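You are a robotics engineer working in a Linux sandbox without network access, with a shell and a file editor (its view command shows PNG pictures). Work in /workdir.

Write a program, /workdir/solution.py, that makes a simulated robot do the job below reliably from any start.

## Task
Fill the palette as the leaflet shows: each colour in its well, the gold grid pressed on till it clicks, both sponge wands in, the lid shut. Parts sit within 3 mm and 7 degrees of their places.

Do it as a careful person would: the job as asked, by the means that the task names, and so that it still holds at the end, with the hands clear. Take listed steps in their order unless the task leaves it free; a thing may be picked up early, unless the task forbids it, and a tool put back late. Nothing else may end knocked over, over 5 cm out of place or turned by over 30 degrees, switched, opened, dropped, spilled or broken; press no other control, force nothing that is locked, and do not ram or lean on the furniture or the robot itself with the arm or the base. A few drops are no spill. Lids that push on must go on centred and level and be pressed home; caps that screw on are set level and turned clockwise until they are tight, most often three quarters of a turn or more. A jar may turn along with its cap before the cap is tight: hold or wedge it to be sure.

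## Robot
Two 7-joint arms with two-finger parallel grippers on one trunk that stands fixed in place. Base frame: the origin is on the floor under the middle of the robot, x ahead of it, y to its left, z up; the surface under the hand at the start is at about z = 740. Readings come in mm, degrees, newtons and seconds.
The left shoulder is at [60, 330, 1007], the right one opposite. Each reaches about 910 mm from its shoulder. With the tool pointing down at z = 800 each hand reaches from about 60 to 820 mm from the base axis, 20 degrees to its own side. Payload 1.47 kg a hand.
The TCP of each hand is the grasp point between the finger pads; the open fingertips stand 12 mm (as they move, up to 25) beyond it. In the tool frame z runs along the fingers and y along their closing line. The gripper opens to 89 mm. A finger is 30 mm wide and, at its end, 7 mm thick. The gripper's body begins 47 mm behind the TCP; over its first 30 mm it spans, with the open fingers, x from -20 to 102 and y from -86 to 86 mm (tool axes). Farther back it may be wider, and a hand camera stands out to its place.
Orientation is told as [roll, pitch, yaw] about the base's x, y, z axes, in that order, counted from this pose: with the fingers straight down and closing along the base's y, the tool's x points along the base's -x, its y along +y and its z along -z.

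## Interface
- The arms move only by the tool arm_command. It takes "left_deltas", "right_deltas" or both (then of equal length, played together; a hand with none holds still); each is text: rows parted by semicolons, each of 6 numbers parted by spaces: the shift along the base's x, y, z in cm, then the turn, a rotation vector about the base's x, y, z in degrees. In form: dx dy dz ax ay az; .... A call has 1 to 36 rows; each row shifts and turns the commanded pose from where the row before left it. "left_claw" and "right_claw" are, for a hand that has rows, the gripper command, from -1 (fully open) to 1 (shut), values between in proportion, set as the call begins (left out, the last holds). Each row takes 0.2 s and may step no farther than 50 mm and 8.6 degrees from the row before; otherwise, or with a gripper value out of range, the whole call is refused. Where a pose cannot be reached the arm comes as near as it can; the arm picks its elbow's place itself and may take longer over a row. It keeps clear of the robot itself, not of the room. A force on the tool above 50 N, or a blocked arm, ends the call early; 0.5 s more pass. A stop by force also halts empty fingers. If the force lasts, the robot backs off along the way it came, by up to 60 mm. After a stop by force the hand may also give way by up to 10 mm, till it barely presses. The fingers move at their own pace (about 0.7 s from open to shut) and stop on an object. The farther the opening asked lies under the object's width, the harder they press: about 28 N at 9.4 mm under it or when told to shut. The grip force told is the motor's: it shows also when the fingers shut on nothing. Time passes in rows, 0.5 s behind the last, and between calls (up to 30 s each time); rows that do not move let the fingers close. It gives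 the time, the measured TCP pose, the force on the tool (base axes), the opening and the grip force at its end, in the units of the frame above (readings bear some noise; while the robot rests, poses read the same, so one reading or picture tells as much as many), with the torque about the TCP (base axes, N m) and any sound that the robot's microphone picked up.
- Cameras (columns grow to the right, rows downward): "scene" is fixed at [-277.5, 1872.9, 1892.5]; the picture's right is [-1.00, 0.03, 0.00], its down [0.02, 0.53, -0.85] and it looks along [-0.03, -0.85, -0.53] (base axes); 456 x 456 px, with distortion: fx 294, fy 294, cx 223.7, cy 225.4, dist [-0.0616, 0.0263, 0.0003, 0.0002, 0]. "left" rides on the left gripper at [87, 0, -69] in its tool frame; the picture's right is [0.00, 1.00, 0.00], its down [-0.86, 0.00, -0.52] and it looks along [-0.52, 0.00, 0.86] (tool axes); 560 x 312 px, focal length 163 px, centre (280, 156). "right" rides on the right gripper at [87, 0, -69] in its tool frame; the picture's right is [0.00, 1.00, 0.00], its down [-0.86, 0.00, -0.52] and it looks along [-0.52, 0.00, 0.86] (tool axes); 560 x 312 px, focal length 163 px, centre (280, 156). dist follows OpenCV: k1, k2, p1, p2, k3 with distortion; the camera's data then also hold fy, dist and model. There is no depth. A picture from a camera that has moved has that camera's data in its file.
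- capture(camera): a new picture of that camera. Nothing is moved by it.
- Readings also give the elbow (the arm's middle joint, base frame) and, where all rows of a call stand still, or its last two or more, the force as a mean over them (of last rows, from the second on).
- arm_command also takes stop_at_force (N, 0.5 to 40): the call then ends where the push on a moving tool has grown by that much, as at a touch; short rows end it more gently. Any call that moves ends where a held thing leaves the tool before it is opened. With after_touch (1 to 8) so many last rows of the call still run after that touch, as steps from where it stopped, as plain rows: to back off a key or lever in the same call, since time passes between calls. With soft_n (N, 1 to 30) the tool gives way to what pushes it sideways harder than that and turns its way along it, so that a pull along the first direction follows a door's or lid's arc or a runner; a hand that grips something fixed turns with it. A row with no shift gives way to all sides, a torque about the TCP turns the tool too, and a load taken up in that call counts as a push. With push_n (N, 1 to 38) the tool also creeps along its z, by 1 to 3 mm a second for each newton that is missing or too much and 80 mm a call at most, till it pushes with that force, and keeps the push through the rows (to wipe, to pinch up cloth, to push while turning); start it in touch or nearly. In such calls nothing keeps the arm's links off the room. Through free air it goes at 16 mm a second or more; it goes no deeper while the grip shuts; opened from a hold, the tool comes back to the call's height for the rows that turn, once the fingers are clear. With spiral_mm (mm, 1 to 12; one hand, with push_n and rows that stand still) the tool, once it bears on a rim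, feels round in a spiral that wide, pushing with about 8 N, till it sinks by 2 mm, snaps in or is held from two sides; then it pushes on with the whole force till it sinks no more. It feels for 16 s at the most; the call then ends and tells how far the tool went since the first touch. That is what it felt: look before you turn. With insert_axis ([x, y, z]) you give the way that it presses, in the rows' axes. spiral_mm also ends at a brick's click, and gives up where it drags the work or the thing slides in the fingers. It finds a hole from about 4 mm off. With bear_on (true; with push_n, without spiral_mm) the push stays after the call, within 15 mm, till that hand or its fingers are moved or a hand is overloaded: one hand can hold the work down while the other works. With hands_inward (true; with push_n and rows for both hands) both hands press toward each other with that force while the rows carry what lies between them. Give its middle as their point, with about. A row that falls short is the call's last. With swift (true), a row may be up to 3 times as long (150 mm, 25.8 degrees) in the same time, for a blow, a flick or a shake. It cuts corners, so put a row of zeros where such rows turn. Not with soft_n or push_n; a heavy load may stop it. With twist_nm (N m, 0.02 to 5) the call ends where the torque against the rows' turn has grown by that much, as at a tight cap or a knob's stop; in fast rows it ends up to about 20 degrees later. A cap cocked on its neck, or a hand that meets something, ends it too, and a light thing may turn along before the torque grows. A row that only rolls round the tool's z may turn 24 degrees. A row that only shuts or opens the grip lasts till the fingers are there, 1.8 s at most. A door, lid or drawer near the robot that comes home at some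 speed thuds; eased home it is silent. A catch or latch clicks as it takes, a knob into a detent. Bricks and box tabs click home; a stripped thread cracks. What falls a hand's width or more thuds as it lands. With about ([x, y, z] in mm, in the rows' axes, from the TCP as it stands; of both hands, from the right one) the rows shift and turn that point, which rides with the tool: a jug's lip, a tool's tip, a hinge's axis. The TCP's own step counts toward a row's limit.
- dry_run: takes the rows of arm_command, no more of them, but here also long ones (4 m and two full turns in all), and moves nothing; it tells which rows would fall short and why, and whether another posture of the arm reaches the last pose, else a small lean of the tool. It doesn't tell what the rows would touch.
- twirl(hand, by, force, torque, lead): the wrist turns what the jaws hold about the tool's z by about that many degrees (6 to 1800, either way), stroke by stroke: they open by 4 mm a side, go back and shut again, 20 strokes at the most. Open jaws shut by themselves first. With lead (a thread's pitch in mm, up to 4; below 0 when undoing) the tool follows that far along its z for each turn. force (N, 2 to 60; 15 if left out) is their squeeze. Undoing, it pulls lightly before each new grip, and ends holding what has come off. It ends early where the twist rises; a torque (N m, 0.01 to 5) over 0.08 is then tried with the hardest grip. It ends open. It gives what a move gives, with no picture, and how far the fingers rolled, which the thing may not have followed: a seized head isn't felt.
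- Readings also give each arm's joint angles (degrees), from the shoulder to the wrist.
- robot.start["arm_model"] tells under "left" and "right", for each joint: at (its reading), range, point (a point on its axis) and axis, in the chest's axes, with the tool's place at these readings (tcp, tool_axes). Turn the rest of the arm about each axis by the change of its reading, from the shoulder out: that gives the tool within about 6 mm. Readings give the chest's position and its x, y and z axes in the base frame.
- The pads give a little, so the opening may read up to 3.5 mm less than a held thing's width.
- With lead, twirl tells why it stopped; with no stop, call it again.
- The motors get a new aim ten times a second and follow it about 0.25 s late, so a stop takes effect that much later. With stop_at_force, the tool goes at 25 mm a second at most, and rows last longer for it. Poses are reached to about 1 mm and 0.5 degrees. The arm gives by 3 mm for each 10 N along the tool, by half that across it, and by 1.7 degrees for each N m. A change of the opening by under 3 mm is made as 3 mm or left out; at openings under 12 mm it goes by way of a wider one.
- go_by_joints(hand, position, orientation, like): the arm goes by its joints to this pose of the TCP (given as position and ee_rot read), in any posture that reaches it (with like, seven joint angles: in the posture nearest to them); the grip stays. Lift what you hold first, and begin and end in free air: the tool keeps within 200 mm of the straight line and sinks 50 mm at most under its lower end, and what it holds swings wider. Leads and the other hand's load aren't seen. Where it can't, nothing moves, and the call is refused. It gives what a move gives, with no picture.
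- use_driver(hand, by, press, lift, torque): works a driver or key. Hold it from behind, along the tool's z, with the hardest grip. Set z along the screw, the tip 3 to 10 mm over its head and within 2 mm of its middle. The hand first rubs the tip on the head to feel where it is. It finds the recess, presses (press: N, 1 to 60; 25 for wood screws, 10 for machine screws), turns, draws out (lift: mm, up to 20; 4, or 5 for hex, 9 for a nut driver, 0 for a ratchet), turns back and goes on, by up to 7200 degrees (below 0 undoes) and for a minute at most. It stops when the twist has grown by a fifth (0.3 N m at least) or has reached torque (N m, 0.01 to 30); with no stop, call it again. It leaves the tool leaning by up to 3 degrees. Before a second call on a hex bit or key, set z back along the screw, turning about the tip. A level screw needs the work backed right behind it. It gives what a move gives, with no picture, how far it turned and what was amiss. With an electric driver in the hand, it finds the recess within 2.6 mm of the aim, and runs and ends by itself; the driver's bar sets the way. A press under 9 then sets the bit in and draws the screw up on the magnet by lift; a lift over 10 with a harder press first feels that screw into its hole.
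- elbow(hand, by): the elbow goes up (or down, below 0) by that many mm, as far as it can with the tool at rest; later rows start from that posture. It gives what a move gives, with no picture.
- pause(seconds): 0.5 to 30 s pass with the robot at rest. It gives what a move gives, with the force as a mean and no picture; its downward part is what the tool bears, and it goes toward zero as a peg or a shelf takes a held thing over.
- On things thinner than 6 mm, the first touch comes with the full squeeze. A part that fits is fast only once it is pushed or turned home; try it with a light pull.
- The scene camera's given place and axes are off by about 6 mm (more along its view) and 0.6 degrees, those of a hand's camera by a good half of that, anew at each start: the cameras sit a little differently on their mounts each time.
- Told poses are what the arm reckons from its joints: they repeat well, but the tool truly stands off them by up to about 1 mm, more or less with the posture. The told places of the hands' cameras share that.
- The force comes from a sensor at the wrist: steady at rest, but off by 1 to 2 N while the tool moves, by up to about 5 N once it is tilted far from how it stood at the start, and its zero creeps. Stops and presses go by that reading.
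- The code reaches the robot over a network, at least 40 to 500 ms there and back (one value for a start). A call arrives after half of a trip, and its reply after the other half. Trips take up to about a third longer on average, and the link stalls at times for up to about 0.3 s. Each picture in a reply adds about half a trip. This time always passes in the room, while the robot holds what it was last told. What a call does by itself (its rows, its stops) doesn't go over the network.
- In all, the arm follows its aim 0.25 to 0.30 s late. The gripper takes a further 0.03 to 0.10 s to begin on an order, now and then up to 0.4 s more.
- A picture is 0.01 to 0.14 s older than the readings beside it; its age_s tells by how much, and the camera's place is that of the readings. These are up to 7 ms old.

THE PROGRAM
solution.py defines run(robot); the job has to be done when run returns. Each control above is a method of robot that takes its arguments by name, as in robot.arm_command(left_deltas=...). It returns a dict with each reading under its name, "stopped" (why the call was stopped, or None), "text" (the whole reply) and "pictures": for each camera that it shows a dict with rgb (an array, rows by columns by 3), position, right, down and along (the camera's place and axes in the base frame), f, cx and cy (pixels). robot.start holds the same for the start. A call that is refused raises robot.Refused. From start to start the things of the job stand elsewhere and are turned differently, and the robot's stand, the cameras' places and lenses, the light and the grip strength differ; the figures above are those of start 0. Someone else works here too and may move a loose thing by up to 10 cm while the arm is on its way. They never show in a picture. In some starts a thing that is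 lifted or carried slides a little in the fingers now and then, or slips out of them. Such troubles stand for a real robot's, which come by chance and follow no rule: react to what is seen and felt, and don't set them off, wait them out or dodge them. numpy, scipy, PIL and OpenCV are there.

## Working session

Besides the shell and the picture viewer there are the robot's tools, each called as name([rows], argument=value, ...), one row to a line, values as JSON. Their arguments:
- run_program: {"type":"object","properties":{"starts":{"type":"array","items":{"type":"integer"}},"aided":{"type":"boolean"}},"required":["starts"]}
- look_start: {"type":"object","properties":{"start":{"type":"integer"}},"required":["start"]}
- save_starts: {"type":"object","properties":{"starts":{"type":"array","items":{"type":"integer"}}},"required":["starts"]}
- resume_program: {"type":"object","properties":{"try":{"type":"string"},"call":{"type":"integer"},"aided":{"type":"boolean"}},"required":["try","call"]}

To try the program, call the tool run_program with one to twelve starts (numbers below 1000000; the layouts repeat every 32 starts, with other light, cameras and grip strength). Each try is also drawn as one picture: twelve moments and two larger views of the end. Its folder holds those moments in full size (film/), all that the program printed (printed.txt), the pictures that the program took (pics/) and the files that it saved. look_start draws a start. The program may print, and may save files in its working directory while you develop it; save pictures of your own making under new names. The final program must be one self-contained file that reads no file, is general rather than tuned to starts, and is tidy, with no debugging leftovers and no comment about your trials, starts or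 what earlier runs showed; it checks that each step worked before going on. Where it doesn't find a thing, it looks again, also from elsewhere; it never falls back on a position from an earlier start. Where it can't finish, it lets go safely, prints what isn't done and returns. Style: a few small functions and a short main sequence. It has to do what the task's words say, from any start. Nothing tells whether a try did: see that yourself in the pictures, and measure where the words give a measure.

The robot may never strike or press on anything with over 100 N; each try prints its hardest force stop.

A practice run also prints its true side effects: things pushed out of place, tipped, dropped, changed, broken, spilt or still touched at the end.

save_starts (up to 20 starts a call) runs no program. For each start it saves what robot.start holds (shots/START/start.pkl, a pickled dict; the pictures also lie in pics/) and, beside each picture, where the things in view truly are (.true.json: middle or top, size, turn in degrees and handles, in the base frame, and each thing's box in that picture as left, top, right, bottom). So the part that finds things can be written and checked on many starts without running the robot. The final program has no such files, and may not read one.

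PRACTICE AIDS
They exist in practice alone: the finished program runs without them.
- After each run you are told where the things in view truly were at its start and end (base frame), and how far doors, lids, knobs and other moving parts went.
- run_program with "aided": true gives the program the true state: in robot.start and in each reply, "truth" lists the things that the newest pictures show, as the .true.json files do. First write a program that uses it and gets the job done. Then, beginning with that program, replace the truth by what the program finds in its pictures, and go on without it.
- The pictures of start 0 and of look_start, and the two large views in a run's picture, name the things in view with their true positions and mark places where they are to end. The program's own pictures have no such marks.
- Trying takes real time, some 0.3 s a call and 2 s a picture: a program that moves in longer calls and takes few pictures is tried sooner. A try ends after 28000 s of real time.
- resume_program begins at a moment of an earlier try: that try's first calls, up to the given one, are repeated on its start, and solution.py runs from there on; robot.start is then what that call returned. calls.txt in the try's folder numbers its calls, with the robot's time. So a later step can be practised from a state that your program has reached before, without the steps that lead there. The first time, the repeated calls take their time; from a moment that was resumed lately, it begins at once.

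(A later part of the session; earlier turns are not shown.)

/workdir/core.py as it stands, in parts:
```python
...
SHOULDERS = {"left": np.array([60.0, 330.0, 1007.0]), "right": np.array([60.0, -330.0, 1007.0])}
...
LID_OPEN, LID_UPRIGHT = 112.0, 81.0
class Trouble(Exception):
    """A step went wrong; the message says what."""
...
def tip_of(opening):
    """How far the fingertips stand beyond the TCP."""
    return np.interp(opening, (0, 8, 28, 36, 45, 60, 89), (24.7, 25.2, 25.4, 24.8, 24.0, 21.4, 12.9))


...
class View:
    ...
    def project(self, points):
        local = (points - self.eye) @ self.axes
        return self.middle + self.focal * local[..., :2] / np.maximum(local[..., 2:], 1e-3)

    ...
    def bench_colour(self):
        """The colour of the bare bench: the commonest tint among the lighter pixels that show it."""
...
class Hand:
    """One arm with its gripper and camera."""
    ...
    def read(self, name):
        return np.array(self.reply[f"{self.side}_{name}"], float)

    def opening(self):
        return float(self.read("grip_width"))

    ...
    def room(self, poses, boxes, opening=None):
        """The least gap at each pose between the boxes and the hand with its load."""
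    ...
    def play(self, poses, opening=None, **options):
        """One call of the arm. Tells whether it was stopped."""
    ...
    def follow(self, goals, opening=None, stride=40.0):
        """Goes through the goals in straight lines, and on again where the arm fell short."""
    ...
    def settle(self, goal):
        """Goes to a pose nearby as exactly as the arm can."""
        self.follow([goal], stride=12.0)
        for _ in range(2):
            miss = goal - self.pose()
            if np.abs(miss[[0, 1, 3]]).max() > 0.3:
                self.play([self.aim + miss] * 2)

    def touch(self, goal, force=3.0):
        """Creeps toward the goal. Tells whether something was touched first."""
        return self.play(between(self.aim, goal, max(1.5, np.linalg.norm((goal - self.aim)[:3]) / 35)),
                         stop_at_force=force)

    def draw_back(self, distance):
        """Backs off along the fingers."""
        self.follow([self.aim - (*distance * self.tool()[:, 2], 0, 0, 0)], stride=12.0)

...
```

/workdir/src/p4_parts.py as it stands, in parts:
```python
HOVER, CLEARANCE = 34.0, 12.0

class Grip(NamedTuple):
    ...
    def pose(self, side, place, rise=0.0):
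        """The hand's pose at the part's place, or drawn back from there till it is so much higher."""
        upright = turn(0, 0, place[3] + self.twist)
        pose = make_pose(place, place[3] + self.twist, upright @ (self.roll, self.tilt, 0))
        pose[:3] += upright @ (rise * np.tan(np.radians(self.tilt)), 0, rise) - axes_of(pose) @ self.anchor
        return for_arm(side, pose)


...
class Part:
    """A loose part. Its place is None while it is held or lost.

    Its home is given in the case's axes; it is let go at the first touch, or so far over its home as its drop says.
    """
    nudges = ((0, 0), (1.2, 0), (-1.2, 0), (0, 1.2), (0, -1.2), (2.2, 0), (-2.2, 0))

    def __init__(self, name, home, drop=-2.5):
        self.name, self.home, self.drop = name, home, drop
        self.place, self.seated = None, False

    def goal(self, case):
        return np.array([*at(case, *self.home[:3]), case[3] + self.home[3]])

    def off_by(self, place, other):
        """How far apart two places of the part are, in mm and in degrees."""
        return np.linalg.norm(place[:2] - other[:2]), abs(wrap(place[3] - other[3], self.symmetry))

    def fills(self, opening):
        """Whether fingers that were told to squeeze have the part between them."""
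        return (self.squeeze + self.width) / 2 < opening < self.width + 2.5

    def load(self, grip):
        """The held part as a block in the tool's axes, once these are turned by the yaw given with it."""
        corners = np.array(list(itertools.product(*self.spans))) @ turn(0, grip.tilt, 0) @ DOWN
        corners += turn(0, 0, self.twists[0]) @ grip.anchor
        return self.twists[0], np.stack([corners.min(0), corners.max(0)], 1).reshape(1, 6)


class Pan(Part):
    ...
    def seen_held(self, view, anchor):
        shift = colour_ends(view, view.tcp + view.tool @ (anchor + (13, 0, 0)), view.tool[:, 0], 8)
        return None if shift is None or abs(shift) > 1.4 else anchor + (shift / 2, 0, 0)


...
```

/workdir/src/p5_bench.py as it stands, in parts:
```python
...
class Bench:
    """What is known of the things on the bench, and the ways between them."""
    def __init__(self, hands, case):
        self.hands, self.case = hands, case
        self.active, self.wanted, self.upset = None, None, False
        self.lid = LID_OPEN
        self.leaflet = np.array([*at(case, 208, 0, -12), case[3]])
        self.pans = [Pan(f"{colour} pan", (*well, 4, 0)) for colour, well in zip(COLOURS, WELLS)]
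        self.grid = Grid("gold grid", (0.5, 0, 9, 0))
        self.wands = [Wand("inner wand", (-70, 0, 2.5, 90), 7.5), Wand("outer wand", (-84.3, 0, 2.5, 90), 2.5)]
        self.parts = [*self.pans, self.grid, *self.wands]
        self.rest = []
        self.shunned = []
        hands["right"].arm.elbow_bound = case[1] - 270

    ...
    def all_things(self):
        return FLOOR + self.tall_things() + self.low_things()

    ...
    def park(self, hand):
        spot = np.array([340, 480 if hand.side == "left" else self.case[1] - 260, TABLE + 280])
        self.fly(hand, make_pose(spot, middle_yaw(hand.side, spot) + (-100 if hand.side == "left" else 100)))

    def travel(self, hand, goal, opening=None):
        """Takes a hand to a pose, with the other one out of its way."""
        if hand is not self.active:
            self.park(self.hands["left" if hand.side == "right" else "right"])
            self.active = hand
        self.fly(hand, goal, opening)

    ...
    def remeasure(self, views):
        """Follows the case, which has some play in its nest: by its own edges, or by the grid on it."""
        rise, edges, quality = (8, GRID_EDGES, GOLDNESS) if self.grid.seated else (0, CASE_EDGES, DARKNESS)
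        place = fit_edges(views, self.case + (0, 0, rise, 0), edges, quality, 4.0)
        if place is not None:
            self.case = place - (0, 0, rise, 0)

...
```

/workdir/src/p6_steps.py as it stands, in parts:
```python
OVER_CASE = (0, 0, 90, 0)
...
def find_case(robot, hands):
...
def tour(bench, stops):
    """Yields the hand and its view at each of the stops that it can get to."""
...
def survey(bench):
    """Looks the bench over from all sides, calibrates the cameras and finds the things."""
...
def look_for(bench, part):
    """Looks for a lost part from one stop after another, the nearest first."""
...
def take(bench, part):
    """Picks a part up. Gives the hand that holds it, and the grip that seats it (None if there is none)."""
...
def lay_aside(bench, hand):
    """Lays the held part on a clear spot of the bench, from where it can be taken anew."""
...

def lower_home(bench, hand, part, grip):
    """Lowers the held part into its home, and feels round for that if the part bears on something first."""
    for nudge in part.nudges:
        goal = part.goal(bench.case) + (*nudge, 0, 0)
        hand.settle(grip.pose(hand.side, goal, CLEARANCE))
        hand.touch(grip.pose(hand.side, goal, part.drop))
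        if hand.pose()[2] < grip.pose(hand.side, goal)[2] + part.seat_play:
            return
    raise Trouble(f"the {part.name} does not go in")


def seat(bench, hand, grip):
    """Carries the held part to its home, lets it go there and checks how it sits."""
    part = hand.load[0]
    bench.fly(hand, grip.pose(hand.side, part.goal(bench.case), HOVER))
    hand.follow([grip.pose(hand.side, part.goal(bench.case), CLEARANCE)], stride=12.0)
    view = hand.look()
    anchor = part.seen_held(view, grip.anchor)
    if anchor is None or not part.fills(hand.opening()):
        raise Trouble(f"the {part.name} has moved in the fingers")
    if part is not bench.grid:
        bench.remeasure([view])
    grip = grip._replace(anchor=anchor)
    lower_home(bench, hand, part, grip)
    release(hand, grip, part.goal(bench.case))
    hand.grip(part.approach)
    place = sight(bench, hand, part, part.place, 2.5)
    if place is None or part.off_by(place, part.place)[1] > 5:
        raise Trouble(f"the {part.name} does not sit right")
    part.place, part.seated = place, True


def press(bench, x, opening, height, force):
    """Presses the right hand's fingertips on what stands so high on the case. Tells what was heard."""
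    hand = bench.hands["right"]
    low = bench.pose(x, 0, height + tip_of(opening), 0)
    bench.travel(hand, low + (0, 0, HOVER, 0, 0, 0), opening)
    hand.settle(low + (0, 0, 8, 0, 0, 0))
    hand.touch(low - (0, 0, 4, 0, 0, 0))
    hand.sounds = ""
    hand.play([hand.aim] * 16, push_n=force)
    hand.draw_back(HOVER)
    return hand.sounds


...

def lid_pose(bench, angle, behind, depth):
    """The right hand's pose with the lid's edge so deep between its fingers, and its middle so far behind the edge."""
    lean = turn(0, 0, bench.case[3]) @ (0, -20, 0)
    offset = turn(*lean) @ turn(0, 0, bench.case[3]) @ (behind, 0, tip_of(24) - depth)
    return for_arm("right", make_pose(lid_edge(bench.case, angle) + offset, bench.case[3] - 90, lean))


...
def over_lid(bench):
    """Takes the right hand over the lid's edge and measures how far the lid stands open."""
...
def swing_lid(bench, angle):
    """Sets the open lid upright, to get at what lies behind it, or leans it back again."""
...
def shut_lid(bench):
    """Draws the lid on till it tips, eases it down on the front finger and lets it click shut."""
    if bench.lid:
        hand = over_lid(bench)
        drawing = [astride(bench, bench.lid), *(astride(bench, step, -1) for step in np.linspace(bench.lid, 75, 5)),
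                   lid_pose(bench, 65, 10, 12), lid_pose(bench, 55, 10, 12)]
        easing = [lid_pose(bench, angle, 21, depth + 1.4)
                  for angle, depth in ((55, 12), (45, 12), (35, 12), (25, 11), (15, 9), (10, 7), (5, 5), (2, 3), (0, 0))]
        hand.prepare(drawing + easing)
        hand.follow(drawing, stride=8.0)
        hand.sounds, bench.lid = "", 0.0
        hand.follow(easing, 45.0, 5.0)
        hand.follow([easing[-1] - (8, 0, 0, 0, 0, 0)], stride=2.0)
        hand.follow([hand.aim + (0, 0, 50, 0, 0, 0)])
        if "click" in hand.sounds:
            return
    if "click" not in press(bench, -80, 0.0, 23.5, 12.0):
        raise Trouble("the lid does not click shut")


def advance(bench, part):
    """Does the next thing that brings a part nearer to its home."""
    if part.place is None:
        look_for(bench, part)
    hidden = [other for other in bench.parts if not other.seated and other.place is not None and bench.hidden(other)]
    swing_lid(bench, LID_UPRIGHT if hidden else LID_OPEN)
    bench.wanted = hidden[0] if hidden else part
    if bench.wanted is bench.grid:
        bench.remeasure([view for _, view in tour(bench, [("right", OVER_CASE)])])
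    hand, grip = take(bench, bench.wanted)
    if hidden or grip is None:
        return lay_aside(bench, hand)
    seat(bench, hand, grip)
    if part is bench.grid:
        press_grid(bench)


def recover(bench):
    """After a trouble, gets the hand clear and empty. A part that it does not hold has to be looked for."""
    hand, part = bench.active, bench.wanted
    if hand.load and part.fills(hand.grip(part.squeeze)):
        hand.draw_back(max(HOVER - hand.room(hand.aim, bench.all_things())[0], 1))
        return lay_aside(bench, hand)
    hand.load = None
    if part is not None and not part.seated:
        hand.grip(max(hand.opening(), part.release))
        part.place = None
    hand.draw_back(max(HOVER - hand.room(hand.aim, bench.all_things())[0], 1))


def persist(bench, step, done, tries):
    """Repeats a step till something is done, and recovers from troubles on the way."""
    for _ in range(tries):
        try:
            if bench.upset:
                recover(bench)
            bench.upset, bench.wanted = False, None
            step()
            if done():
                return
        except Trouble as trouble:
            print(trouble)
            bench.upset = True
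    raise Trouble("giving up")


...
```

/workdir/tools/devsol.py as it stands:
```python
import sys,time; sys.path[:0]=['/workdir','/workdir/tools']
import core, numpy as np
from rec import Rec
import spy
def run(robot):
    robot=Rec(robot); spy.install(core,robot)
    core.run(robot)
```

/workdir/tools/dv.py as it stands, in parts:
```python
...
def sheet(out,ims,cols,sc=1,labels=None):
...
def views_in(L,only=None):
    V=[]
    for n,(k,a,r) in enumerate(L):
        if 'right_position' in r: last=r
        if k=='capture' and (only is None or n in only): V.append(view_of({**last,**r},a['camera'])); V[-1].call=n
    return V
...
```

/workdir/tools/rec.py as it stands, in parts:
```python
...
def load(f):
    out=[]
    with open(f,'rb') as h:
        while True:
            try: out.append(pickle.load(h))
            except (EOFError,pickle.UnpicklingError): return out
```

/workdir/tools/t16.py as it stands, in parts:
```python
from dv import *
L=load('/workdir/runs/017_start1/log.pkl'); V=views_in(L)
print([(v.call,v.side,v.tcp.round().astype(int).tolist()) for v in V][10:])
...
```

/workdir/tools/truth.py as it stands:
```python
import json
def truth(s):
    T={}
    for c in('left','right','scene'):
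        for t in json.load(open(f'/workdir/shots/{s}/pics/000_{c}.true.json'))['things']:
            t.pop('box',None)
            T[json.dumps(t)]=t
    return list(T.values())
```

View /workdir/view/a.png

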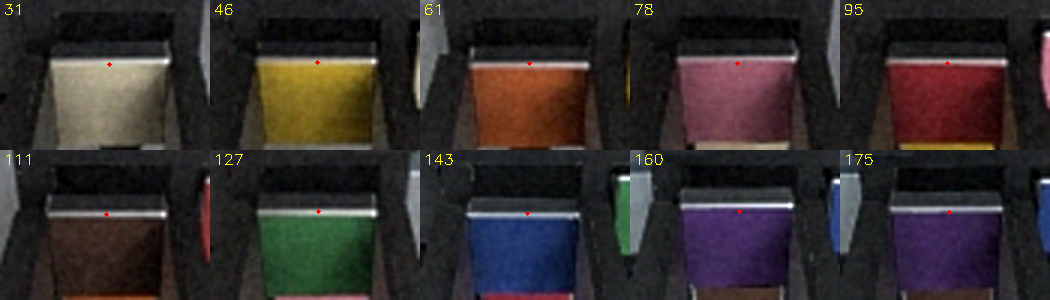

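```bash
cd /workdir; python - <<'E'
import sys; sys.path[:0]=['/workdir/tools']
from rec import load
print([(n,r['heard']) for n,(k,a,r) in enumerate(load('/workdir/runs/017_start1/log.pkl')) if 'heard' in r])
def sub(f,*pairs):
    p=open(f).read()
    for a,b in zip(pairs[::2],pairs[1::2]):
        assert a in p,(f,a); p=p.replace(a,b)
    open(f,'w').write(p)
sub('src/p4_parts.py','''    nudges = ((0, 0), (1.2, 0), (-1.2, 0), (0, 1.2), (0, -1.2), (2.2, 0), (-2.2, 0))
''','','34.0, 12.0','34.0, 15.0',
'abs(shift) > 1.4 else anchor + (shift / 2, 0, 0)','abs(shift) > 2.8 else anchor + (shift - np.clip(shift / 2, -0.6, 0.6), 0, 0)',
'''    def fills(self, opening):''','''    def at_home(self, case):
        goal = self.goal(case)
        distance, angle = self.off_by(self.place, goal)
        return distance < 2.6 and angle < 5 and abs(self.place[2] - goal[2]) < 3

    def fills(self, opening):''')
sub('src/p5_bench.py','(0.5, 0, 9, 0)','(-0.6, 0, 9, 0)')
p=open('src/p6_steps.py').read()
a=p.index('def lower_home'); b=p.index('def seat(')
p=p[:a]+'''def lower_home(bench, hand, part, grip):
    """Lowers the held part into its home, and feels round for that if the part bears on something first."""
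    goal = part.goal(bench.case)
    hand.settle(grip.pose(hand.side, goal, CLEARANCE))
    hand.touch(grip.pose(hand.side, goal, part.drop))
    for feels_left in (3, 2, 1, 0):
        if hand.pose()[2] < grip.pose(hand.side, goal)[2] + part.seat_play:
            return
        if feels_left:
            hand.play([hand.aim] * 3, push_n=6.0, spiral_mm=4.0)
    raise Trouble(f"the {part.name} does not go in")


'''+p[b:]
a=p.index('def press('); b=p.index('def lid_pose')
p=p[:a]+'''def press(bench, x, height, force):
    """Presses the right hand's shut fingertips on what stands so high on the case's middle line."""
    hand = bench.hands["right"]
    low = bench.pose(x, 0, height + tip_of(0), 0)
    bench.travel(hand, low + (0, 0, HOVER, 0, 0, 0), 0.0)
    hand.follow([low + (0, 0, 8, 0, 0, 0)], stride=12.0)
    hand.touch(low - (0, 0, 4, 0, 0, 0))
    hand.play([hand.aim] * 16, push_n=force)
    hand.draw_back(HOVER)


def fit_grid(bench):
    """Lays the grid over the pans and presses on its middle bars till it clicks."""
    put_in(bench, bench.grid)
    for x, force in ((-19, 30.0), (19, 34.0), (-19, 38.0)):
        press(bench, x, 21.0, force)
        if "snap" in bench.hands["right"].sounds:
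            return
    bench.grid.seated = False
    raise Trouble("the gold grid does not click in")


'''+p[b:]
p=p.replace('''        if "click" in hand.sounds:
            return
    if "click" not in press(bench, -80, 0.0, 23.5, 12.0):
        raise''','''    if "click" not in hand.sounds:
        press(bench, -80, 23.5, 12.0)
    if "click" not in hand.sounds:
        raise''').replace('''    if bench.lid:
        hand = over_lid(bench)
''','''    hand = bench.hands["right"]
    if bench.lid:
        over_lid(bench)
''')
a=p.index('def advance('); b=p.index('def recover')
p=p[:a]+'''def advance(bench, part):
    """Does the next thing that brings a part nearer to its home."""
    if part.place is None:
        look_for(bench, part)
        part.seated = part.at_home(bench.case)
        return
    hidden = [other for other in bench.parts if not other.seated and other.place is not None and bench.hidden(other)]
    swing_lid(bench, LID_UPRIGHT if hidden else LID_OPEN)
    bench.wanted = hidden[0] if hidden else part
    if bench.wanted is bench.grid:
        bench.remeasure([view for _, view in tour(bench, [("right", OVER_CASE)])])
    hand, grip = take(bench, bench.wanted)
    if hidden or grip is None:
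        lay_aside(bench, hand)
    else:
        seat(bench, hand, grip)
    bench.wanted = None


def put_in(bench, part):
    for _ in range(10):
        if part.seated:
            return
        advance(bench, part)
    raise Trouble(f"the {part.name} does not get to its home")


'''+p[b:]
a=p.index('def persist')
p=p[:a]+'''def persist(bench, step, *arguments):
    """Does a step, and after a trouble recovers and tries it anew."""
    for attempt in range(7):
        try:
            if attempt:
                recover(bench)
            return step(bench, *arguments)
        except Trouble as trouble:
            print(trouble)
    raise Trouble("giving up")


def run(robot):
    hands = {side: Hand(robot, side) for side in SHOULDERS}
    bench = Bench(hands, find_case(robot, hands))
    survey(bench)
    for pan in bench.pans:
        persist(bench, put_in, pan)
    persist(bench, fit_grid)
    for wand in bench.wands:
        persist(bench, put_in, wand)
    persist(bench, shut_lid)
    bench.park(bench.active)
'''
p=p.replace('''    if hand.load and part.fills(hand.grip(part.squeeze)):
        hand.draw_back(max(HOVER - hand.room(hand.aim, bench.all_things())[0], 1))
        return lay_aside(bench, hand)
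    hand.load = None
    if part is not None and not part.seated:
        hand.grip(max(hand.opening(), part.release))
        part.place = None
    hand.draw_back(max(HOVER - hand.room(hand.aim, bench.all_things())[0], 1))
''','''    if part is not None and not (hand.load and part.fills(hand.grip(part.squeeze))):
        hand.load, part.place = None, None
        hand.grip(max(hand.opening() + 4, part.release))
    hand.draw_back(np.clip(HOVER - hand.room(hand.aim, bench.all_things())[0], 1, HOVER))
    if hand.load:
        lay_aside(bench, hand)
    bench.wanted = None
''')
open('src/p6_steps.py','w').write(p)
sub('src/p5_bench.py','self.active, self.wanted, self.upset = None, None, False','self.active, self.wanted = None, None')
E
cat > tools/sub.py <<'E'
def sub(f,*pairs):
    f='/workdir/src/'+f; p=open(f).read()
    for a,b in zip(pairs[::2],pairs[1::2]):
        assert a in p,(f,a); p=p.replace(a,b)
    open(f,'w').write(p)
def cut(f,start,end,new):
    f='/workdir/src/'+f; p=open(f).read(); a=p.index(start); b=p.index(end,a) if end else len(p)
    open(f,'w').write(p[:a]+new+p[b:])
E
python tools/dv.py && cp tools/devsol.py solution.py
```

```text
[(395, 'snap')]
```

run_program(starts=[0,2,22,27], aided=true)

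```text
start 0: the program ran to its end; ended at 672 s after 320 calls; force stops 0; side effects: none; picture: runs/020_start0/film.png
truly, at the start (base frame, mm): cream colour pan middle [543.0, -204.0, 744.0], turned 132.0 degrees; yellow colour pan middle [450.0, -238.0, 744.0], turned -135.0 degrees; orange colour pan middle [578.0, -284.0, 744.0], turned 174.0 degrees; pink colour pan middle [484.0, -108.0, 744.0], turned -43.0 degrees; red colour pan middle [608.0, -225.0, 744.0], turned -74.0 degrees; brown colour pan middle [707.0, 44.0, 744.0], turned 72.0 degrees; green colour pan middle [475.0, 20.0, 744.0], turned 121.0 degrees; blue colour pan middle [461.0, 182.0, 744.0], turned 26.0 degrees; purple colour pan middle [778.0, -110.0, 744.0], turned -31.0 degrees; sponge wand middle [677.0, -263.0, 755.0], turned 164.0 degrees; sponge wand middle [719.0, -276.0, 755.0], turned 164.0 degrees; gold grid middle [657.0, 172.0, 744.0], turned 132.0 degrees; balm stick middle [446.0, 300.0, 771.0], turned -84.0 degrees; cream jar middle [511.0, 300.0, 760.0], turned -84.0 degrees; serum bottle middle [576.0, 300.0, 778.0], turned -84.0 degrees; palette case middle [622.0, -70.0, 754.0], turned -90.0 degrees
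truly, at the end (base frame, mm): cream colour pan middle [674.0, -31.0, 752.0], turned -90.0 degrees; yellow colour pan middle [675.0, -69.0, 752.0], turned -90.0 degrees; orange colour pan middle [674.0, -108.0, 752.0], turned -90.0 degrees; pink colour pan middle [637.0, -31.0, 752.0], turned 0.0 degrees; red colour pan middle [636.0, -69.0, 752.0], turned 0.0 degrees; brown colour pan middle [636.0, -107.0, 752.0], turned 180.0 degrees; green colour pan middle [598.0, -31.0, 752.0], turned 180.0 degrees; blue colour pan middle [599.0, -69.0, 752.0], turned 0.0 degrees; purple colour pan middle [599.0, -108.0, 752.0], turned 89.0 degrees; sponge wand middle [551.0, -71.0, 754.0], turned 0.0 degrees; sponge wand middle [566.0, -69.0, 754.0], turned 180.0 degrees; gold grid middle [637.0, -69.0, 756.0], turned 90.0 degrees; balm stick middle [446.0, 300.0, 771.0], turned -84.0 degrees; cream jar middle [511.0, 300.0, 760.0], turned -84.0 degrees; gift tray middle [576.0, 460.0, 758.0], turned -90.0 degrees; serum bottle middle [576.0, 300.0, 778.0], turned -84.0 degrees
truly, parts that move: palette lid turns from 0 (shut) to 112 (open) degrees: 112 at the start, -0 to 112 on the way, -0 at the end
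[53] the cream pan is not where it was
[194] the fingers missed the blue pan
[210] the fingers missed the blue pan

start 2: the program crashed; ended at 547 s after 316 calls; force stops 0; side effects: none; picture: runs/020_start2/film.png
truly, at the start (base frame, mm): cream colour pan middle [441.0, -109.0, 744.0], turned 0.0 degrees; yellow colour pan middle [544.0, -262.0, 744.0], turned 105.0 degrees; orange colour pan middle [535.0, -195.0, 744.0], turned -105.0 degrees; pink colour pan middle [571.0, 74.0, 744.0], turned 47.0 degrees; red colour pan middle [543.0, -361.0, 744.0], turned -39.0 degrees; brown colour pan middle [442.0, 84.0, 744.0], turned 43.0 degrees; green colour pan middle [609.0, -367.0, 744.0], turned -25.0 degrees; blue colour pan middle [465.0, -221.0, 744.0], turned -178.0 degrees; purple colour pan middle [733.0, -181.0, 744.0], turned -96.0 degrees; sponge wand middle [652.0, -277.0, 755.0], turned -176.0 degrees; sponge wand middle [696.0, -275.0, 755.0], turned -176.0 degrees; gold grid middle [716.0, 192.0, 744.0], turned 7.0 degrees; balm stick middle [446.0, 300.0, 771.0], turned -84.0 degrees; palette case middle [622.0, -70.0, 754.0], turned -90.0 degrees; cream jar middle [511.0, 300.0, 760.0], turned -84.0 degrees; palette lid middle [731.0, -70.0, 839.0], turned to 112.0 degrees (shut 0.0, open 112.0)
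truly, at the end (base frame, mm): cream colour pan middle [675.0, -31.0, 752.0], turned 0.0 degrees; yellow colour pan middle [675.0, -69.0, 752.0], turned -180.0 degrees; orange colour pan middle [675.0, -107.0, 752.0], turned -90.0 degrees; pink colour pan middle [637.0, -31.0, 752.0], turned 90.0 degrees; red colour pan middle [637.0, -69.0, 752.0], turned 0.0 degrees; brown colour pan middle [636.0, -107.0, 752.0], turned 90.0 degrees; green colour pan middle [599.0, -31.0, 752.0], turned 0.0 degrees; blue colour pan middle [599.0, -69.0, 752.0], turned -180.0 degrees; purple colour pan middle [619.0, -178.0, 744.0], turned -178.0 degrees; sponge wand middle [652.0, -277.0, 755.0], turned -176.0 degrees; sponge wand middle [696.0, -275.0, 755.0], turned -176.0 degrees; gold grid middle [716.0, 192.0, 744.0], turned 7.0 degrees; palette case middle [623.0, -69.0, 754.0], turned -90.0 degrees; palette lid middle [732.0, -69.0, 839.0], turned to 112.0 degrees (shut 0.0, open 112.0); applicator rest middle [674.0, -276.0, 748.0], turned -86.0 degrees; balm stick middle [446.0, 300.0, 771.0], turned -84.0 degrees
truly, parts that move: palette lid turns from 0 (shut) to 112 (open) degrees: 112 at the start, 112 to 112 on the way, 112 at the end
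[180] the right hand was stopped on its way
[205] the purple pan is not to be found
[227] the purple pan is not to be found
[250] the purple pan is not to be found
[272] the purple pan is not to be found
[294] the purple pan is not to be found
[316] the purple pan is not to be found
Traceback (most recent call last):
  File "solution.py", line 7, in run
    core.run(robot)
    ~~~~~~~~^^^^^^^
  File "/workdir/core.py", line 1228, in run
    persist(bench, put_in, pan)
    ~~~~~~~^^^^^^^^^^^^^^^^^^^^
  File "/workdir/core.py", line 1220, in persist
    raise Trouble("giving up")
core.Trouble: giving up

start 22: the program crashed; ended at 349 s after 192 calls; force stops 0; side effects: none; picture: runs/020_start22/film.png
truly, at the start (base frame, mm): cream colour pan middle [413.0, -315.0, 744.0], turned 46.0 degrees; yellow colour pan middle [542.0, -348.0, 744.0], turned 134.0 degrees; orange colour pan middle [689.0, -299.0, 744.0], turned -53.0 degrees; pink colour pan middle [463.0, 114.0, 744.0], turned 15.0 degrees; red colour pan middle [379.0, -246.0, 744.0], turned 74.0 degrees; brown colour pan middle [312.0, 233.0, 744.0], turned -128.0 degrees; green colour pan middle [359.0, 79.0, 744.0], turned 168.0 degrees; blue colour pan middle [445.0, 65.0, 744.0], turned 87.0 degrees; purple colour pan middle [558.0, 216.0, 744.0], turned -124.0 degrees; sponge wand middle [642.0, -185.0, 755.0], turned 156.0 degrees; sponge wand middle [682.0, -203.0, 755.0], turned 156.0 degrees; gold grid middle [599.0, 98.0, 744.0], turned 95.0 degrees; palette lid middle [631.0, -70.0, 839.0], turned to 112.0 degrees (shut 0.0, open 112.0); palette case middle [522.0, -70.0, 754.0], turned -90.0 degrees; applicator rest middle [661.0, -194.0, 748.0], turned -114.0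 degrees; serum bottle middle [476.0, 300.0, 778.0], turned -84.0 degrees
truly, at the end (base frame, mm): cream colour pan middle [574.0, -31.0, 752.0], turned 90.0 degrees; orange colour pan middle [689.0, -299.0, 744.0], turned -53.0 degrees; pink colour pan middle [463.0, 114.0, 744.0], turned 15.0 degrees; red colour pan middle [379.0, -246.0, 744.0], turned 74.0 degrees; brown colour pan middle [312.0, 233.0, 744.0], turned -128.0 degrees; green colour pan middle [359.0, 79.0, 744.0], turned 168.0 degrees; blue colour pan middle [445.0, 65.0, 744.0], turned 87.0 degrees; purple colour pan middle [558.0, 216.0, 744.0], turned -124.0 degrees; sponge wand middle [642.0, -185.0, 755.0], turned 156.0 degrees; sponge wand middle [682.0, -203.0, 755.0], turned 156.0 degrees; gold grid middle [599.0, 98.0, 744.0], turned 95.0 degrees; palette case middle [522.0, -70.0, 754.0], turned -90.0 degrees; palette lid middle [631.0, -70.0, 839.0], turned to 112.0 degrees (shut 0.0, open 112.0); balm stick middle [346.0, 300.0, 771.0], turned -84.0 degrees; applicator rest middle [661.0, -194.0, 748.0], turned -114.0 degrees; gift tray middle [476.0, 460.0, 758.0], turned -90.0 degrees
truly, parts that move: palette lid turns from 0 (shut) to 112 (open) degrees: 112 at the start, 112 to 112 on the way, 112 at the end
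[49] the right hand was stopped on its way
[76] the yellow pan is not to be found
[98] the yellow pan is not to be found
[124] the yellow pan is not to be found
[146] the yellow pan is not to be found
[170] the yellow pan is not to be found
[192] the yellow pan is not to be found
Traceback (most recent call last):
  File "solution.py", line 7, in run
    core.run(robot)
    ~~~~~~~~^^^^^^^
  File "/workdir/core.py", line 1228, in run
    persist(bench, put_in, pan)
    ~~~~~~~^^^^^^^^^^^^^^^^^^^^
  File "/workdir/core.py", line 1220, in persist
    raise Trouble("giving up")
core.Trouble: giving up

start 27: the program ran to its end; ended at 538 s after 280 calls; force stops 0; side effects: none; picture: runs/020_start27/film.png
truly, at the start (base frame, mm): cream colour pan middle [335.0, -50.0, 744.0], turned 29.0 degrees; yellow colour pan middle [517.0, 79.0, 744.0], turned -53.0 degrees; orange colour pan middle [334.0, -152.0, 744.0], turned -117.0 degrees; pink colour pan middle [326.0, 166.0, 744.0], turned 154.0 degrees; red colour pan middle [334.0, -311.0, 744.0], turned -24.0 degrees; brown colour pan middle [630.0, 55.0, 744.0], turned 69.0 degrees; green colour pan middle [693.0, -378.0, 744.0], turned 168.0 degrees; blue colour pan middle [673.0, -17.0, 744.0], turned 51.0 degrees; purple colour pan middle [406.0, 112.0, 744.0], turned -171.0 degrees; sponge wand middle [596.0, -223.0, 755.0], turned -172.0 degrees; sponge wand middle [639.0, -217.0, 755.0], turned -172.0 degrees; gold grid middle [614.0, 187.0, 744.0], turned -103.0 degrees; palette lid middle [631.0, -70.0, 839.0], turned to 112.0 degrees (shut 0.0, open 112.0); palette case middle [522.0, -70.0, 754.0], turned -90.0 degrees; serum bottle middle [476.0, 300.0, 778.0], turned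 -84.0 degrees; cream jar middle [411.0, 300.0, 760.0], turned -84.0 degrees
truly, at the end (base frame, mm): cream colour pan middle [574.0, -31.0, 752.0], turned 0.0 degrees; yellow colour pan middle [574.0, -69.0, 752.0], turned 0.0 degrees; orange colour pan middle [574.0, -107.0, 752.0], turned -90.0 degrees; pink colour pan middle [536.0, -31.0, 752.0], turned 180.0 degrees; red colour pan middle [536.0, -69.0, 752.0], turned 0.0 degrees; brown colour pan middle [536.0, -107.0, 752.0], turned 180.0 degrees; green colour pan middle [499.0, -31.0, 752.0], turned -90.0 degrees; blue colour pan middle [499.0, -69.0, 752.0], turned 0.0 degrees; purple colour pan middle [499.0, -107.0, 752.0], turned 180.0 degrees; sponge wand middle [466.0, -70.0, 754.0], turned -180.0 degrees; gold grid middle [537.0, -69.0, 756.0], turned -180.0 degrees; balm stick middle [346.0, 300.0, 771.0], turned -84.0 degrees; gift tray middle [476.0, 460.0, 758.0], turned -90.0 degrees; cream jar middle [411.0, 300.0, 760.0], turned -84.0 degrees; serum bottle middle [476.0, 300.0, 778.0], turned -84.0 degrees; soap carton middle [546.0, 300.0, 765.0], turned -84.0 degrees
truly, parts that move: palette lid turns from 0 (shut) to 112 (open) degrees: 112 at the start, -0 to 112 on the way, -0 at the end
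[203] the fingers missed the gold grid
```

```bash
cd /workdir; cat > tools/tr.sh <<'E'
#!/bin/bash
# tr.sh run from to [width]
awk -v a=$2 -v b=$3 '$1 ~ /^[0-9]+$/ {n=$1} n>=a && n<=b {print}' /workdir/runs/$1/trace.txt | sed 's/ cpu .*//; s/| J.*//' | grep -v "^# > sight\|capture\|^# < [a-z_]* None *$" | cut -c1-${4:-170}
E
chmod +x tools/tr.sh; tools/tr.sh 020_start2 170 186; echo; tools/tr.sh 020_start22 42 53
cat > tools/tru.py <<'E'
import sys; sys.path[:0]=['/workdir/tools']
from rec import load
L=load(f'/workdir/runs/{sys.argv[1]}/log.pkl'); last=None
for n,(k,a,r) in enumerate(L):
    for t in r.get('truth',[]):
        if t['name'].startswith(sys.argv[2]):
            d=(t['centre'],t.get('yaw'),t.get('tilt'),t.get('now'))
            if d!=last and (len(sys.argv)<4 or int(sys.argv[3])<=n<=int(sys.argv[4])): print(n,*[x for x in d if x is not None],end=' | ')
            last=d
print()
E
python tools/tru.py 020_start2 purple; python tools/tru.py 020_start22 yellow
```

```text
170 arm r 6  287.4 [591.0,-205.5,805.2] [0.0,-24.9,89.4] F[0.6,0.4,0.4] w 28.1   
171 arm r 28 saf=3.0 293.6 [591.1,-189.8,771.2] [0.0,-24.9,89.4] F[0.4,0.6,1.1] w 28.1 STOP 28 (right hand): the force on the tool changed by as much as was   
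# > release right G([9.2, 0.0, 21.5],90,-25,0.0) [590.6, -188.7, 748.0, -0.4]
172 arm r 3 claw=0.28 295.5 [591.2,-190.0,771.2] [0.0,-24.9,89.4] F[0.5,0.3,0.8] w 31.9   
173 arm r 5  297.2 [591.2,-206.0,805.4] [0.0,-24.9,89.4] F[0.5,0.3,1.0] w 31.9   
# > take . purple pan@[590.6, -188.7, 748.0, -0.4]
174 arm r 27 claw=0.01 303.4 [591.6,-188.2,802.3] [0.0,0.0,-90.2] F[0.5,-0.1,0.7] w 43.9   
# < sight [591.2, -189.7, 748.0, -0.5] 
176 arm r 2  304.7 [591.5,-189.1,791.6] [0.0,0.0,-90.3] F[0.6,-0.2,0.4] w 43.9   
177 arm r 16 saf=5.0 308.6 [591.8,-188.8,769.4] [0.0,0.0,-90.3] F[0.4,-0.6,0.5] w 43.9   
178 arm r 3 claw=0.55 310.0 [591.8,-188.8,769.3] [0.0,0.0,-90.3] F[0.4,-0.5,0.5] w 28.1   
179 arm r 4  311.6 [591.5,-189.2,803.9] [0.0,0.0,-90.3] F[0.3,-0.1,0.5] w 28.1   
# < take (right,G([-0.9, 0.0, 21.3],0,0.0,0.0)) 
# > seat . right G([-0.9, 0.0, 21.3],0,0.0,0.0)
180 arm r 13  313.7 [595.2,-133.8,809.2] [0.2,-0.1,-30.4] F[0.5,-0.3,0.3] w 19.2 STOP 9 (right hand): the held thing left the tool; the commanded pose   
# PRINT the right hand was stopped on its way
# > recover .
181 arm r 3 claw=0.55 315.0 [595.2,-133.9,809.1] [0.2,-0.1,-30.5] F[0.6,0.1,0.5] w 19.2   
182 arm r 3 claw=0.28 316.5 [595.2,-133.9,809.1] [0.2,-0.1,-30.5] F[0.6,-0.1,0.3] w 32.4   
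183 arm r 2  317.5 [595.3,-133.8,819.1] [0.2,-0.1,-30.5] F[0.4,-0.2,0.2] w 32.4   
# > look_for . purple pan@None
184 arm r 5  319.2 [636.5,-69.0,830.0] [-0.1,0.0,-0.3] F[0.4,-0.2,0.2] w 32.4   
186 arm r 5  321.1 [506.2,-67.7,850.3] [-2.7,14.7,-10.5] F[0.5,-0.5,0.3] w 32.4   

42 arm r 3 claw=0.01 80.8 [574.8,-30.7,812.5] [0.0,0.0,-0.3] F[-0.2,0.3,-0.1] w 44.0   
# < sight [573.3, -31.1, 756.0, 0.2] 
# > take . yellow pan@[541.8, -347.7, 748.0, 44.0]
44 arm r 9 claw=0.01 84.1 [541.3,-347.9,803.4] [0.2,-0.1,-46.0] F[0.0,0.0,0.2] w 44.0   
# < sight [541.6, -347.2, 748.0, 43.8] 
46 arm r 2  85.7 [541.7,-346.9,792.1] [0.2,-0.1,-46.0] F[0.1,0.1,-0.1] w 44.0   
47 arm r 16 saf=5.0 89.6 [541.4,-347.0,770.1] [0.2,-0.1,-46.0] F[-0.1,-0.1,0.4] w 44.0   
48 arm r 3 claw=0.55 91.7 [541.6,-347.1,770.3] [0.3,-0.2,-46.0] F[0.2,0.1,2.4] w 28.1   
49 arm r 4  93.2 [542.0,-347.2,803.5] [-0.1,0.2,-46.1] F[-0.2,0.2,-0.1] w 20.0 STOP 4 (right hand): the held thing left the tool; the commanded pose   
# PRINT the right hand was stopped on its way
# > recover .
50 arm r 3 claw=0.55 94.5 [541.9,-347.1,803.5] [-0.1,0.2,-46.1] F[0.0,0.3,-0.1] w 20.0   
51 arm r 3 claw=0.28 96.0 [541.9,-347.1,803.5] [-0.1,0.2,-46.1] F[-0.1,0.1,-0.2] w 31.8   
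52 arm r 2  97.1 [541.7,-347.1,804.5] [-0.1,0.2,-46.1] F[0.1,0.2,-0.1] w 31.8   
# > look_for . yellow pan@None
53 arm r 5  98.8 [513.5,-258.6,940.5] [0.1,-0.1,-19.9] F[-0.3,0.0,-0.2] w 31.8   
0 [733.0, -181.0, 744.0] -96.0 0 | 168 [734.0, -181.0, 744.0] -96.0 0 | 169 [731.0, -198.0, 778.0] -96.0 0 | 170 [591.0, -206.0, 778.0] -90.0 0 | 171 [591.0, -190.0, 744.0] -90.0 0 | 178 [592.0, -190.0, 744.0] -91.0 0 | 179 [591.0, -190.0, 778.0] -91.0 0 | 180 [619.0, -178.0, 744.0] -178.0 180 | 
0 [542.0, -348.0, 744.0] 134.0 0 | 48 [543.0, -348.0, 744.0] 134.0 0 | 49 [560.0, -331.0, 744.0] 134.0 180 | 
```

```bash
cd /workdir; python tools/tru.py 020_start0 cream 0 70; python tools/tru.py 020_start0 blue 0 230;  tools/tr.sh 020_start0 188 210 150; echo; python tools/tru.py 020_start27 gold 0 230; tools/tr.sh 020_start27 198 206 150; python tools/tru.py 020_start0 "palette lid"
```

```text
0 [543.0, -204.0, 744.0] 132.0 0 | 0 [511.0, 300.0, 760.0] -84.0 0 | 1 [543.0, -204.0, 744.0] 132.0 0 | 1 [511.0, 300.0, 760.0] -84.0 0 | 2 [543.0, -204.0, 744.0] 132.0 0 | 2 [511.0, 300.0, 760.0] -84.0 0 | 3 [543.0, -204.0, 744.0] 132.0 0 | 3 [511.0, 300.0, 760.0] -84.0 0 | 4 [543.0, -204.0, 744.0] 132.0 0 | 4 [511.0, 300.0, 760.0] -84.0 0 | 5 [543.0, -204.0, 744.0] 132.0 0 | 5 [511.0, 300.0, 760.0] -84.0 0 | 6 [543.0, -204.0, 744.0] 132.0 0 | 6 [511.0, 300.0, 760.0] -84.0 0 | 7 [543.0, -204.0, 744.0] 132.0 0 | 9 [511.0, 300.0, 760.0] -84.0 0 | 10 [543.0, -204.0, 744.0] 132.0 0 | 10 [511.0, 300.0, 760.0] -84.0 0 | 11 [543.0, -204.0, 744.0] 132.0 0 | 13 [511.0, 300.0, 760.0] -84.0 0 | 14 [543.0, -204.0, 744.0] 132.0 0 | 14 [511.0, 300.0, 760.0] -84.0 0 | 15 [543.0, -204.0, 744.0] 132.0 0 | 16 [511.0, 300.0, 760.0] -84.0 0 | 17 [543.0, -204.0, 744.0] 132.0 0 | 17 [511.0, 300.0, 760.0] -84.0 0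 | 18 [543.0, -204.0, 744.0] 132.0 0 | 20 [511.0, 300.0, 760.0] -84.0 0 | 21 [543.0, -204.0, 744.0] 132.0 0 | 24 [511.0, 300.0, 760.0] -84.0 0 | 25 [543.0, -204.0, 744.0] 132.0 0 | 25 [511.0, 300.0, 760.0] -84.0 0 | 26 [543.0, -204.0, 744.0] 132.0 0 | 26 [511.0, 300.0, 760.0] -84.0 0 | 27 [543.0, -204.0, 744.0] 132.0 0 | 28 [511.0, 300.0, 760.0] -84.0 0 | 29 [543.0, -204.0, 744.0] 132.0 0 | 29 [511.0, 300.0, 760.0] -84.0 0 | 30 [543.0, -204.0, 744.0] 132.0 0 | 37 [511.0, 300.0, 760.0] -84.0 0 | 48 [543.0, -204.0, 744.0] 132.0 0 | 52 [501.0, -233.0, 744.0] 130.0 0 | 52 [511.0, 300.0, 760.0] -84.0 0 | 53 [501.0, -233.0, 744.0] 130.0 0 | 53 [511.0, 300.0, 760.0] -84.0 0 | 54 [501.0, -233.0, 744.0] 130.0 0 | 54 [511.0, 300.0, 760.0] -84.0 0 | 55 [501.0, -233.0, 744.0] 130.0 0 | 55 [511.0, 300.0, 760.0] -84.0 0 | 56 [501.0, -233.0, 744.0] 130.0 0 | 56 [511.0, 300.0, 760.0] -84.0 0 | 57 [501.0, -233.0, 744.0] 130.0 0 | 57 [511.0, 300.0, 760.0] -84.0 0 | 58 [501.0, -233.0, 744.0] 130.0 0 | 58 [511.0, 300.0, 760.0] -84.0 0 | 59 [501.0, -233.0, 744.0] 130.0 0 | 61 [511.0, 300.0, 760.0] -84.0 0 | 62 [501.0, -233.0, 744.0] 130.0 0 | 62 [511.0, 300.0, 760.0] -84.0 0 | 63 [501.0, -233.0, 744.0] 130.0 0 | 63 [511.0, 300.0, 760.0] -84.0 0 | 64 [502.0, -233.0, 744.0] 131.0 0 | 64 [511.0, 300.0, 760.0] -84.0 0 | 65 [501.0, -233.0, 778.0] 131.0 1 | 65 [511.0, 300.0, 760.0] -84.0 0 | 66 [675.0, -31.0, 786.0] -90.0 1 | 67 [675.0, -32.0, 767.0] -90.0 1 | 69 [674.0, -31.0, 767.0] -90.0 1 | 70 [674.0, -30.0, 768.0] -90.0 0 | 
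0 [461.0, 182.0, 744.0] 26.0 0 | 194 [460.0, 186.0, 744.0] 26.0 0 | 195 [459.0, 188.0, 746.0] 26.0 8 | 196 [459.0, 188.0, 744.0] 26.0 0 | 210 [458.0, 192.0, 744.0] 25.0 0 | 211 [458.0, 194.0, 746.0] 25.0 7 | 212 [458.0, 193.0, 744.0] 25.0 0 | 223 [459.0, 194.0, 744.0] 26.0 0 | 224 [458.0, 194.0, 778.0] 26.0 0 | 225 [597.0, -68.0, 785.0] 1.0 1 | 226 [597.0, -68.0, 767.0] 1.0 1 | 228 [599.0, -69.0, 767.0] 0.0 1 | 229 [598.0, -70.0, 767.0] 0.0 0 | 230 [599.0, -70.0, 767.0] 0.0 1 | 
188 arm r 3 claw=0.01 395.8 [597.2,-30.8,812.8] [-0.1,0.1,0.5] F[0.0,0.0,-0.6] w 44.0   
# < sight [597.3, -30.5, 756.0, 0.6] 
# > take . blue pan@[461.8, 182.5, 748.0, 26.3]
190 arm r 7 claw=0.01 398.8 [461.1,182.1,803.0] [0.0,0.0,25.7] F[0.0,0.1,-0.5] w 44.0   
# < sight [460.5, 183.0, 748.0, 26.3] 
192 arm r 2  400.6 [459.7,182.9,792.0] [0.0,0.0,26.2] F[-0.1,-0.2,-0.7] w 44.0   
193 arm r 16 saf=5.0 404.6 [459.9,182.6,769.8] [0.0,0.0,26.2] F[0.6,-0.1,-0.4] w 44.0   
194 arm r 3 claw=0.55 406.4 [460.6,183.4,772.4] [0.1,-0.1,26.2] F[0.4,-0.1,3.1] w 20.0   
# PRINT the fingers missed the blue pan
# > recover .
195 arm r 3 claw=0.28 408.0 [460.7,183.2,771.7] [0.2,-0.3,26.2] F[0.9,-0.5,2.5] w 32.4   
196 arm r 4  409.6 [460.1,182.4,796.5] [0.1,-0.1,26.2] F[0.4,-0.2,-0.3] w 32.0   
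197 arm r 2  410.8 [460.1,183.7,799.5] [0.1,-0.1,26.2] F[0.3,-0.2,-0.2] w 32.0   
# > look_for . blue pan@None
198 arm r 8  413.4 [505.1,-68.5,850.4] [-2.7,14.5,-10.1] F[0.3,-0.2,-0.2] w 32.0   
200 arm r 5  415.7 [635.1,-67.9,830.2] [-0.3,0.1,0.4] F[0.0,0.3,-0.6] w 32.0   
202 arm r 14  419.8 [526.3,-129.1,911.1] [-0.2,0.3,-99.7] F[0.1,-0.1,-0.5] w 32.0   
204 arm r 22  425.6 [544.9,-89.1,950.3] [0.0,-0.1,100.3] F[0.2,-0.3,-1.0] w 32.0   
# > take . blue pan@[459.6, 189.4, 748.0, 26.4]
206 arm r 15 claw=0.01 430.1 [459.2,189.6,804.1] [0.1,0.0,-153.5] F[-0.2,0.0,-0.6] w 44.0   
# < sight [458.6, 188.2, 748.0, 26.4] 
208 arm r 2  431.9 [458.5,188.1,792.1] [0.1,0.0,-153.6] F[0.4,0.1,-0.1] w 44.0   
209 arm r 16 saf=5.0 435.9 [458.6,188.4,770.0] [0.1,0.0,-153.6] F[0.6,0.1,-0.3] w 44.0   
210 arm r 3 claw=0.55 437.7 [459.3,189.0,772.4] [0.0,0.1,-153.6] F[0.4,-0.4,2.8] w 20.0   
# PRINT the fingers missed the blue pan
# > recover .

0 [614.0, 187.0, 744.0] -103.0 0 | 203 [615.0, 187.0, 744.0] -103.0 0 | 218 [617.0, 187.0, 744.0] -103.0 0 | 219 [617.0, 187.0, 778.0] -103.0 0 | 220 [536.0, -68.0, 792.0] -180.0 0 | 221 [536.0, -69.0, 772.0] -180.0 0 | 223 [535.0, -68.0, 772.0] 180.0 0 | 224 [535.0, -68.0, 772.0] -180.0 0 | 225 [534.0, -68.0, 772.0] 180.0 0 | 226 [534.0, -69.0, 763.0] 180.0 0 | 227 [536.0, -69.0, 757.0] 180.0 0 | 
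198 arm r 11  368.7 [340.0,-329.2,1019.8] [-0.3,0.2,-80.0] F[0.0,0.3,-0.7] w 43.9   
199 arm l 14 claw=-0.05 372.6 [590.7,172.3,801.8] [0.0,-0.1,121.4] F[1.3,-0.5,0.1] w 46.9   
# < sight [614.0, 187.1, 748.0, 76.7] 
201 arm l 2  374.2 [591.3,172.9,791.3] [-0.1,-0.1,121.4] F[0.8,-0.2,0.3] w 46.9   
202 arm l 16 saf=5.0 378.1 [591.2,173.1,769.1] [0.0,-0.1,121.9] F[1.1,-0.5,-0.1] w 46.9   
203 arm l 3 claw=0.28 379.8 [592.0,172.9,772.5] [0.0,-0.1,121.9] F[0.6,-0.2,0.7] w 31.6 STOP 3 (left hand): the held thing left the tool; the commande
# PRINT the fingers missed the gold grid
# > recover .
204 arm l 3 claw=-0.05 381.4 [592.1,172.8,772.6] [0.0,-0.1,121.9] F[0.9,-0.3,0.1] w 46.9   
205 arm l 4  382.9 [592.2,172.4,797.6] [0.0,-0.1,121.9] F[1.0,0.2,0.1] w 46.9   
# > look_for . gold grid@None
206 arm l 16  386.8 [515.8,100.7,860.5] [0.0,-0.1,9.9] F[1.5,-0.2,0.2] w 46.9   
7 [731.0, -70.0, 839.0] 112.0 | 31 [688.0, -70.0, 844.0] 81.6 | 49 [730.0, -70.0, 839.0] 111.1 | 73 [730.0, -70.0, 839.0] 111.2 | 89 [731.0, -70.0, 839.0] 112.0 | 90 [731.0, -69.0, 839.0] 112.0 | 266 [732.0, -70.0, 839.0] 112.0 | 314 [654.0, -69.0, 830.0] 55.6 | 315 [619.0, -69.0, 770.0] 5.5 | 316 [619.0, -69.0, 766.0] 2.9 | 317 [619.0, -69.0, 762.0] -0.0 | 
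```

```bash
cd /workdir; cat > tools/crop.py <<'E'
from dv import *
# crop.py run x y z half calls...
L=load(f'/workdir/runs/{sys.argv[1]}/log.pkl'); P=np.array(list(map(float,sys.argv[2:5]))); h=int(sys.argv[5]); C=list(map(int,sys.argv[6:]))
ims=[];lab=[]
for v in views_in(L):
    if C[0]<=v.call<=C[1] if len(C)==2 else v.call in C:
        c=v.project(P).astype(int)
        if 0<c[0]<560 and 0<c[1]<312:
            im=np.pad(v.rgb,((h,h),(h,h),(0,0)))[c[1]:c[1]+2*h,c[0]:c[0]+2*h]; ims.append(im*150/v.bench_colour().mean());lab.append(v.call)
sheet('/workdir/view/a.png',ims,min(len(ims),5),110/h,lab)
E
python tools/crop.py 020_start22 560 -331 748 30 50 76; cp view/a.png view/b.png; python tools/crop.py 020_start2 619 -178 748 30 181 205; python -c "
import cv2,numpy as np
a,b=cv2.imread('/workdir/view/a.png'),cv2.imread('/workdir/view/b.png'); w=max(a.shape[1],b.shape[1])
cv2.imwrite('/workdir/view/a.png',np.vstack([np.pad(i,((0,0),(0,w-i.shape[1]),(0,0))) for i in(a,b)]))"
```

```text
(no output)
```

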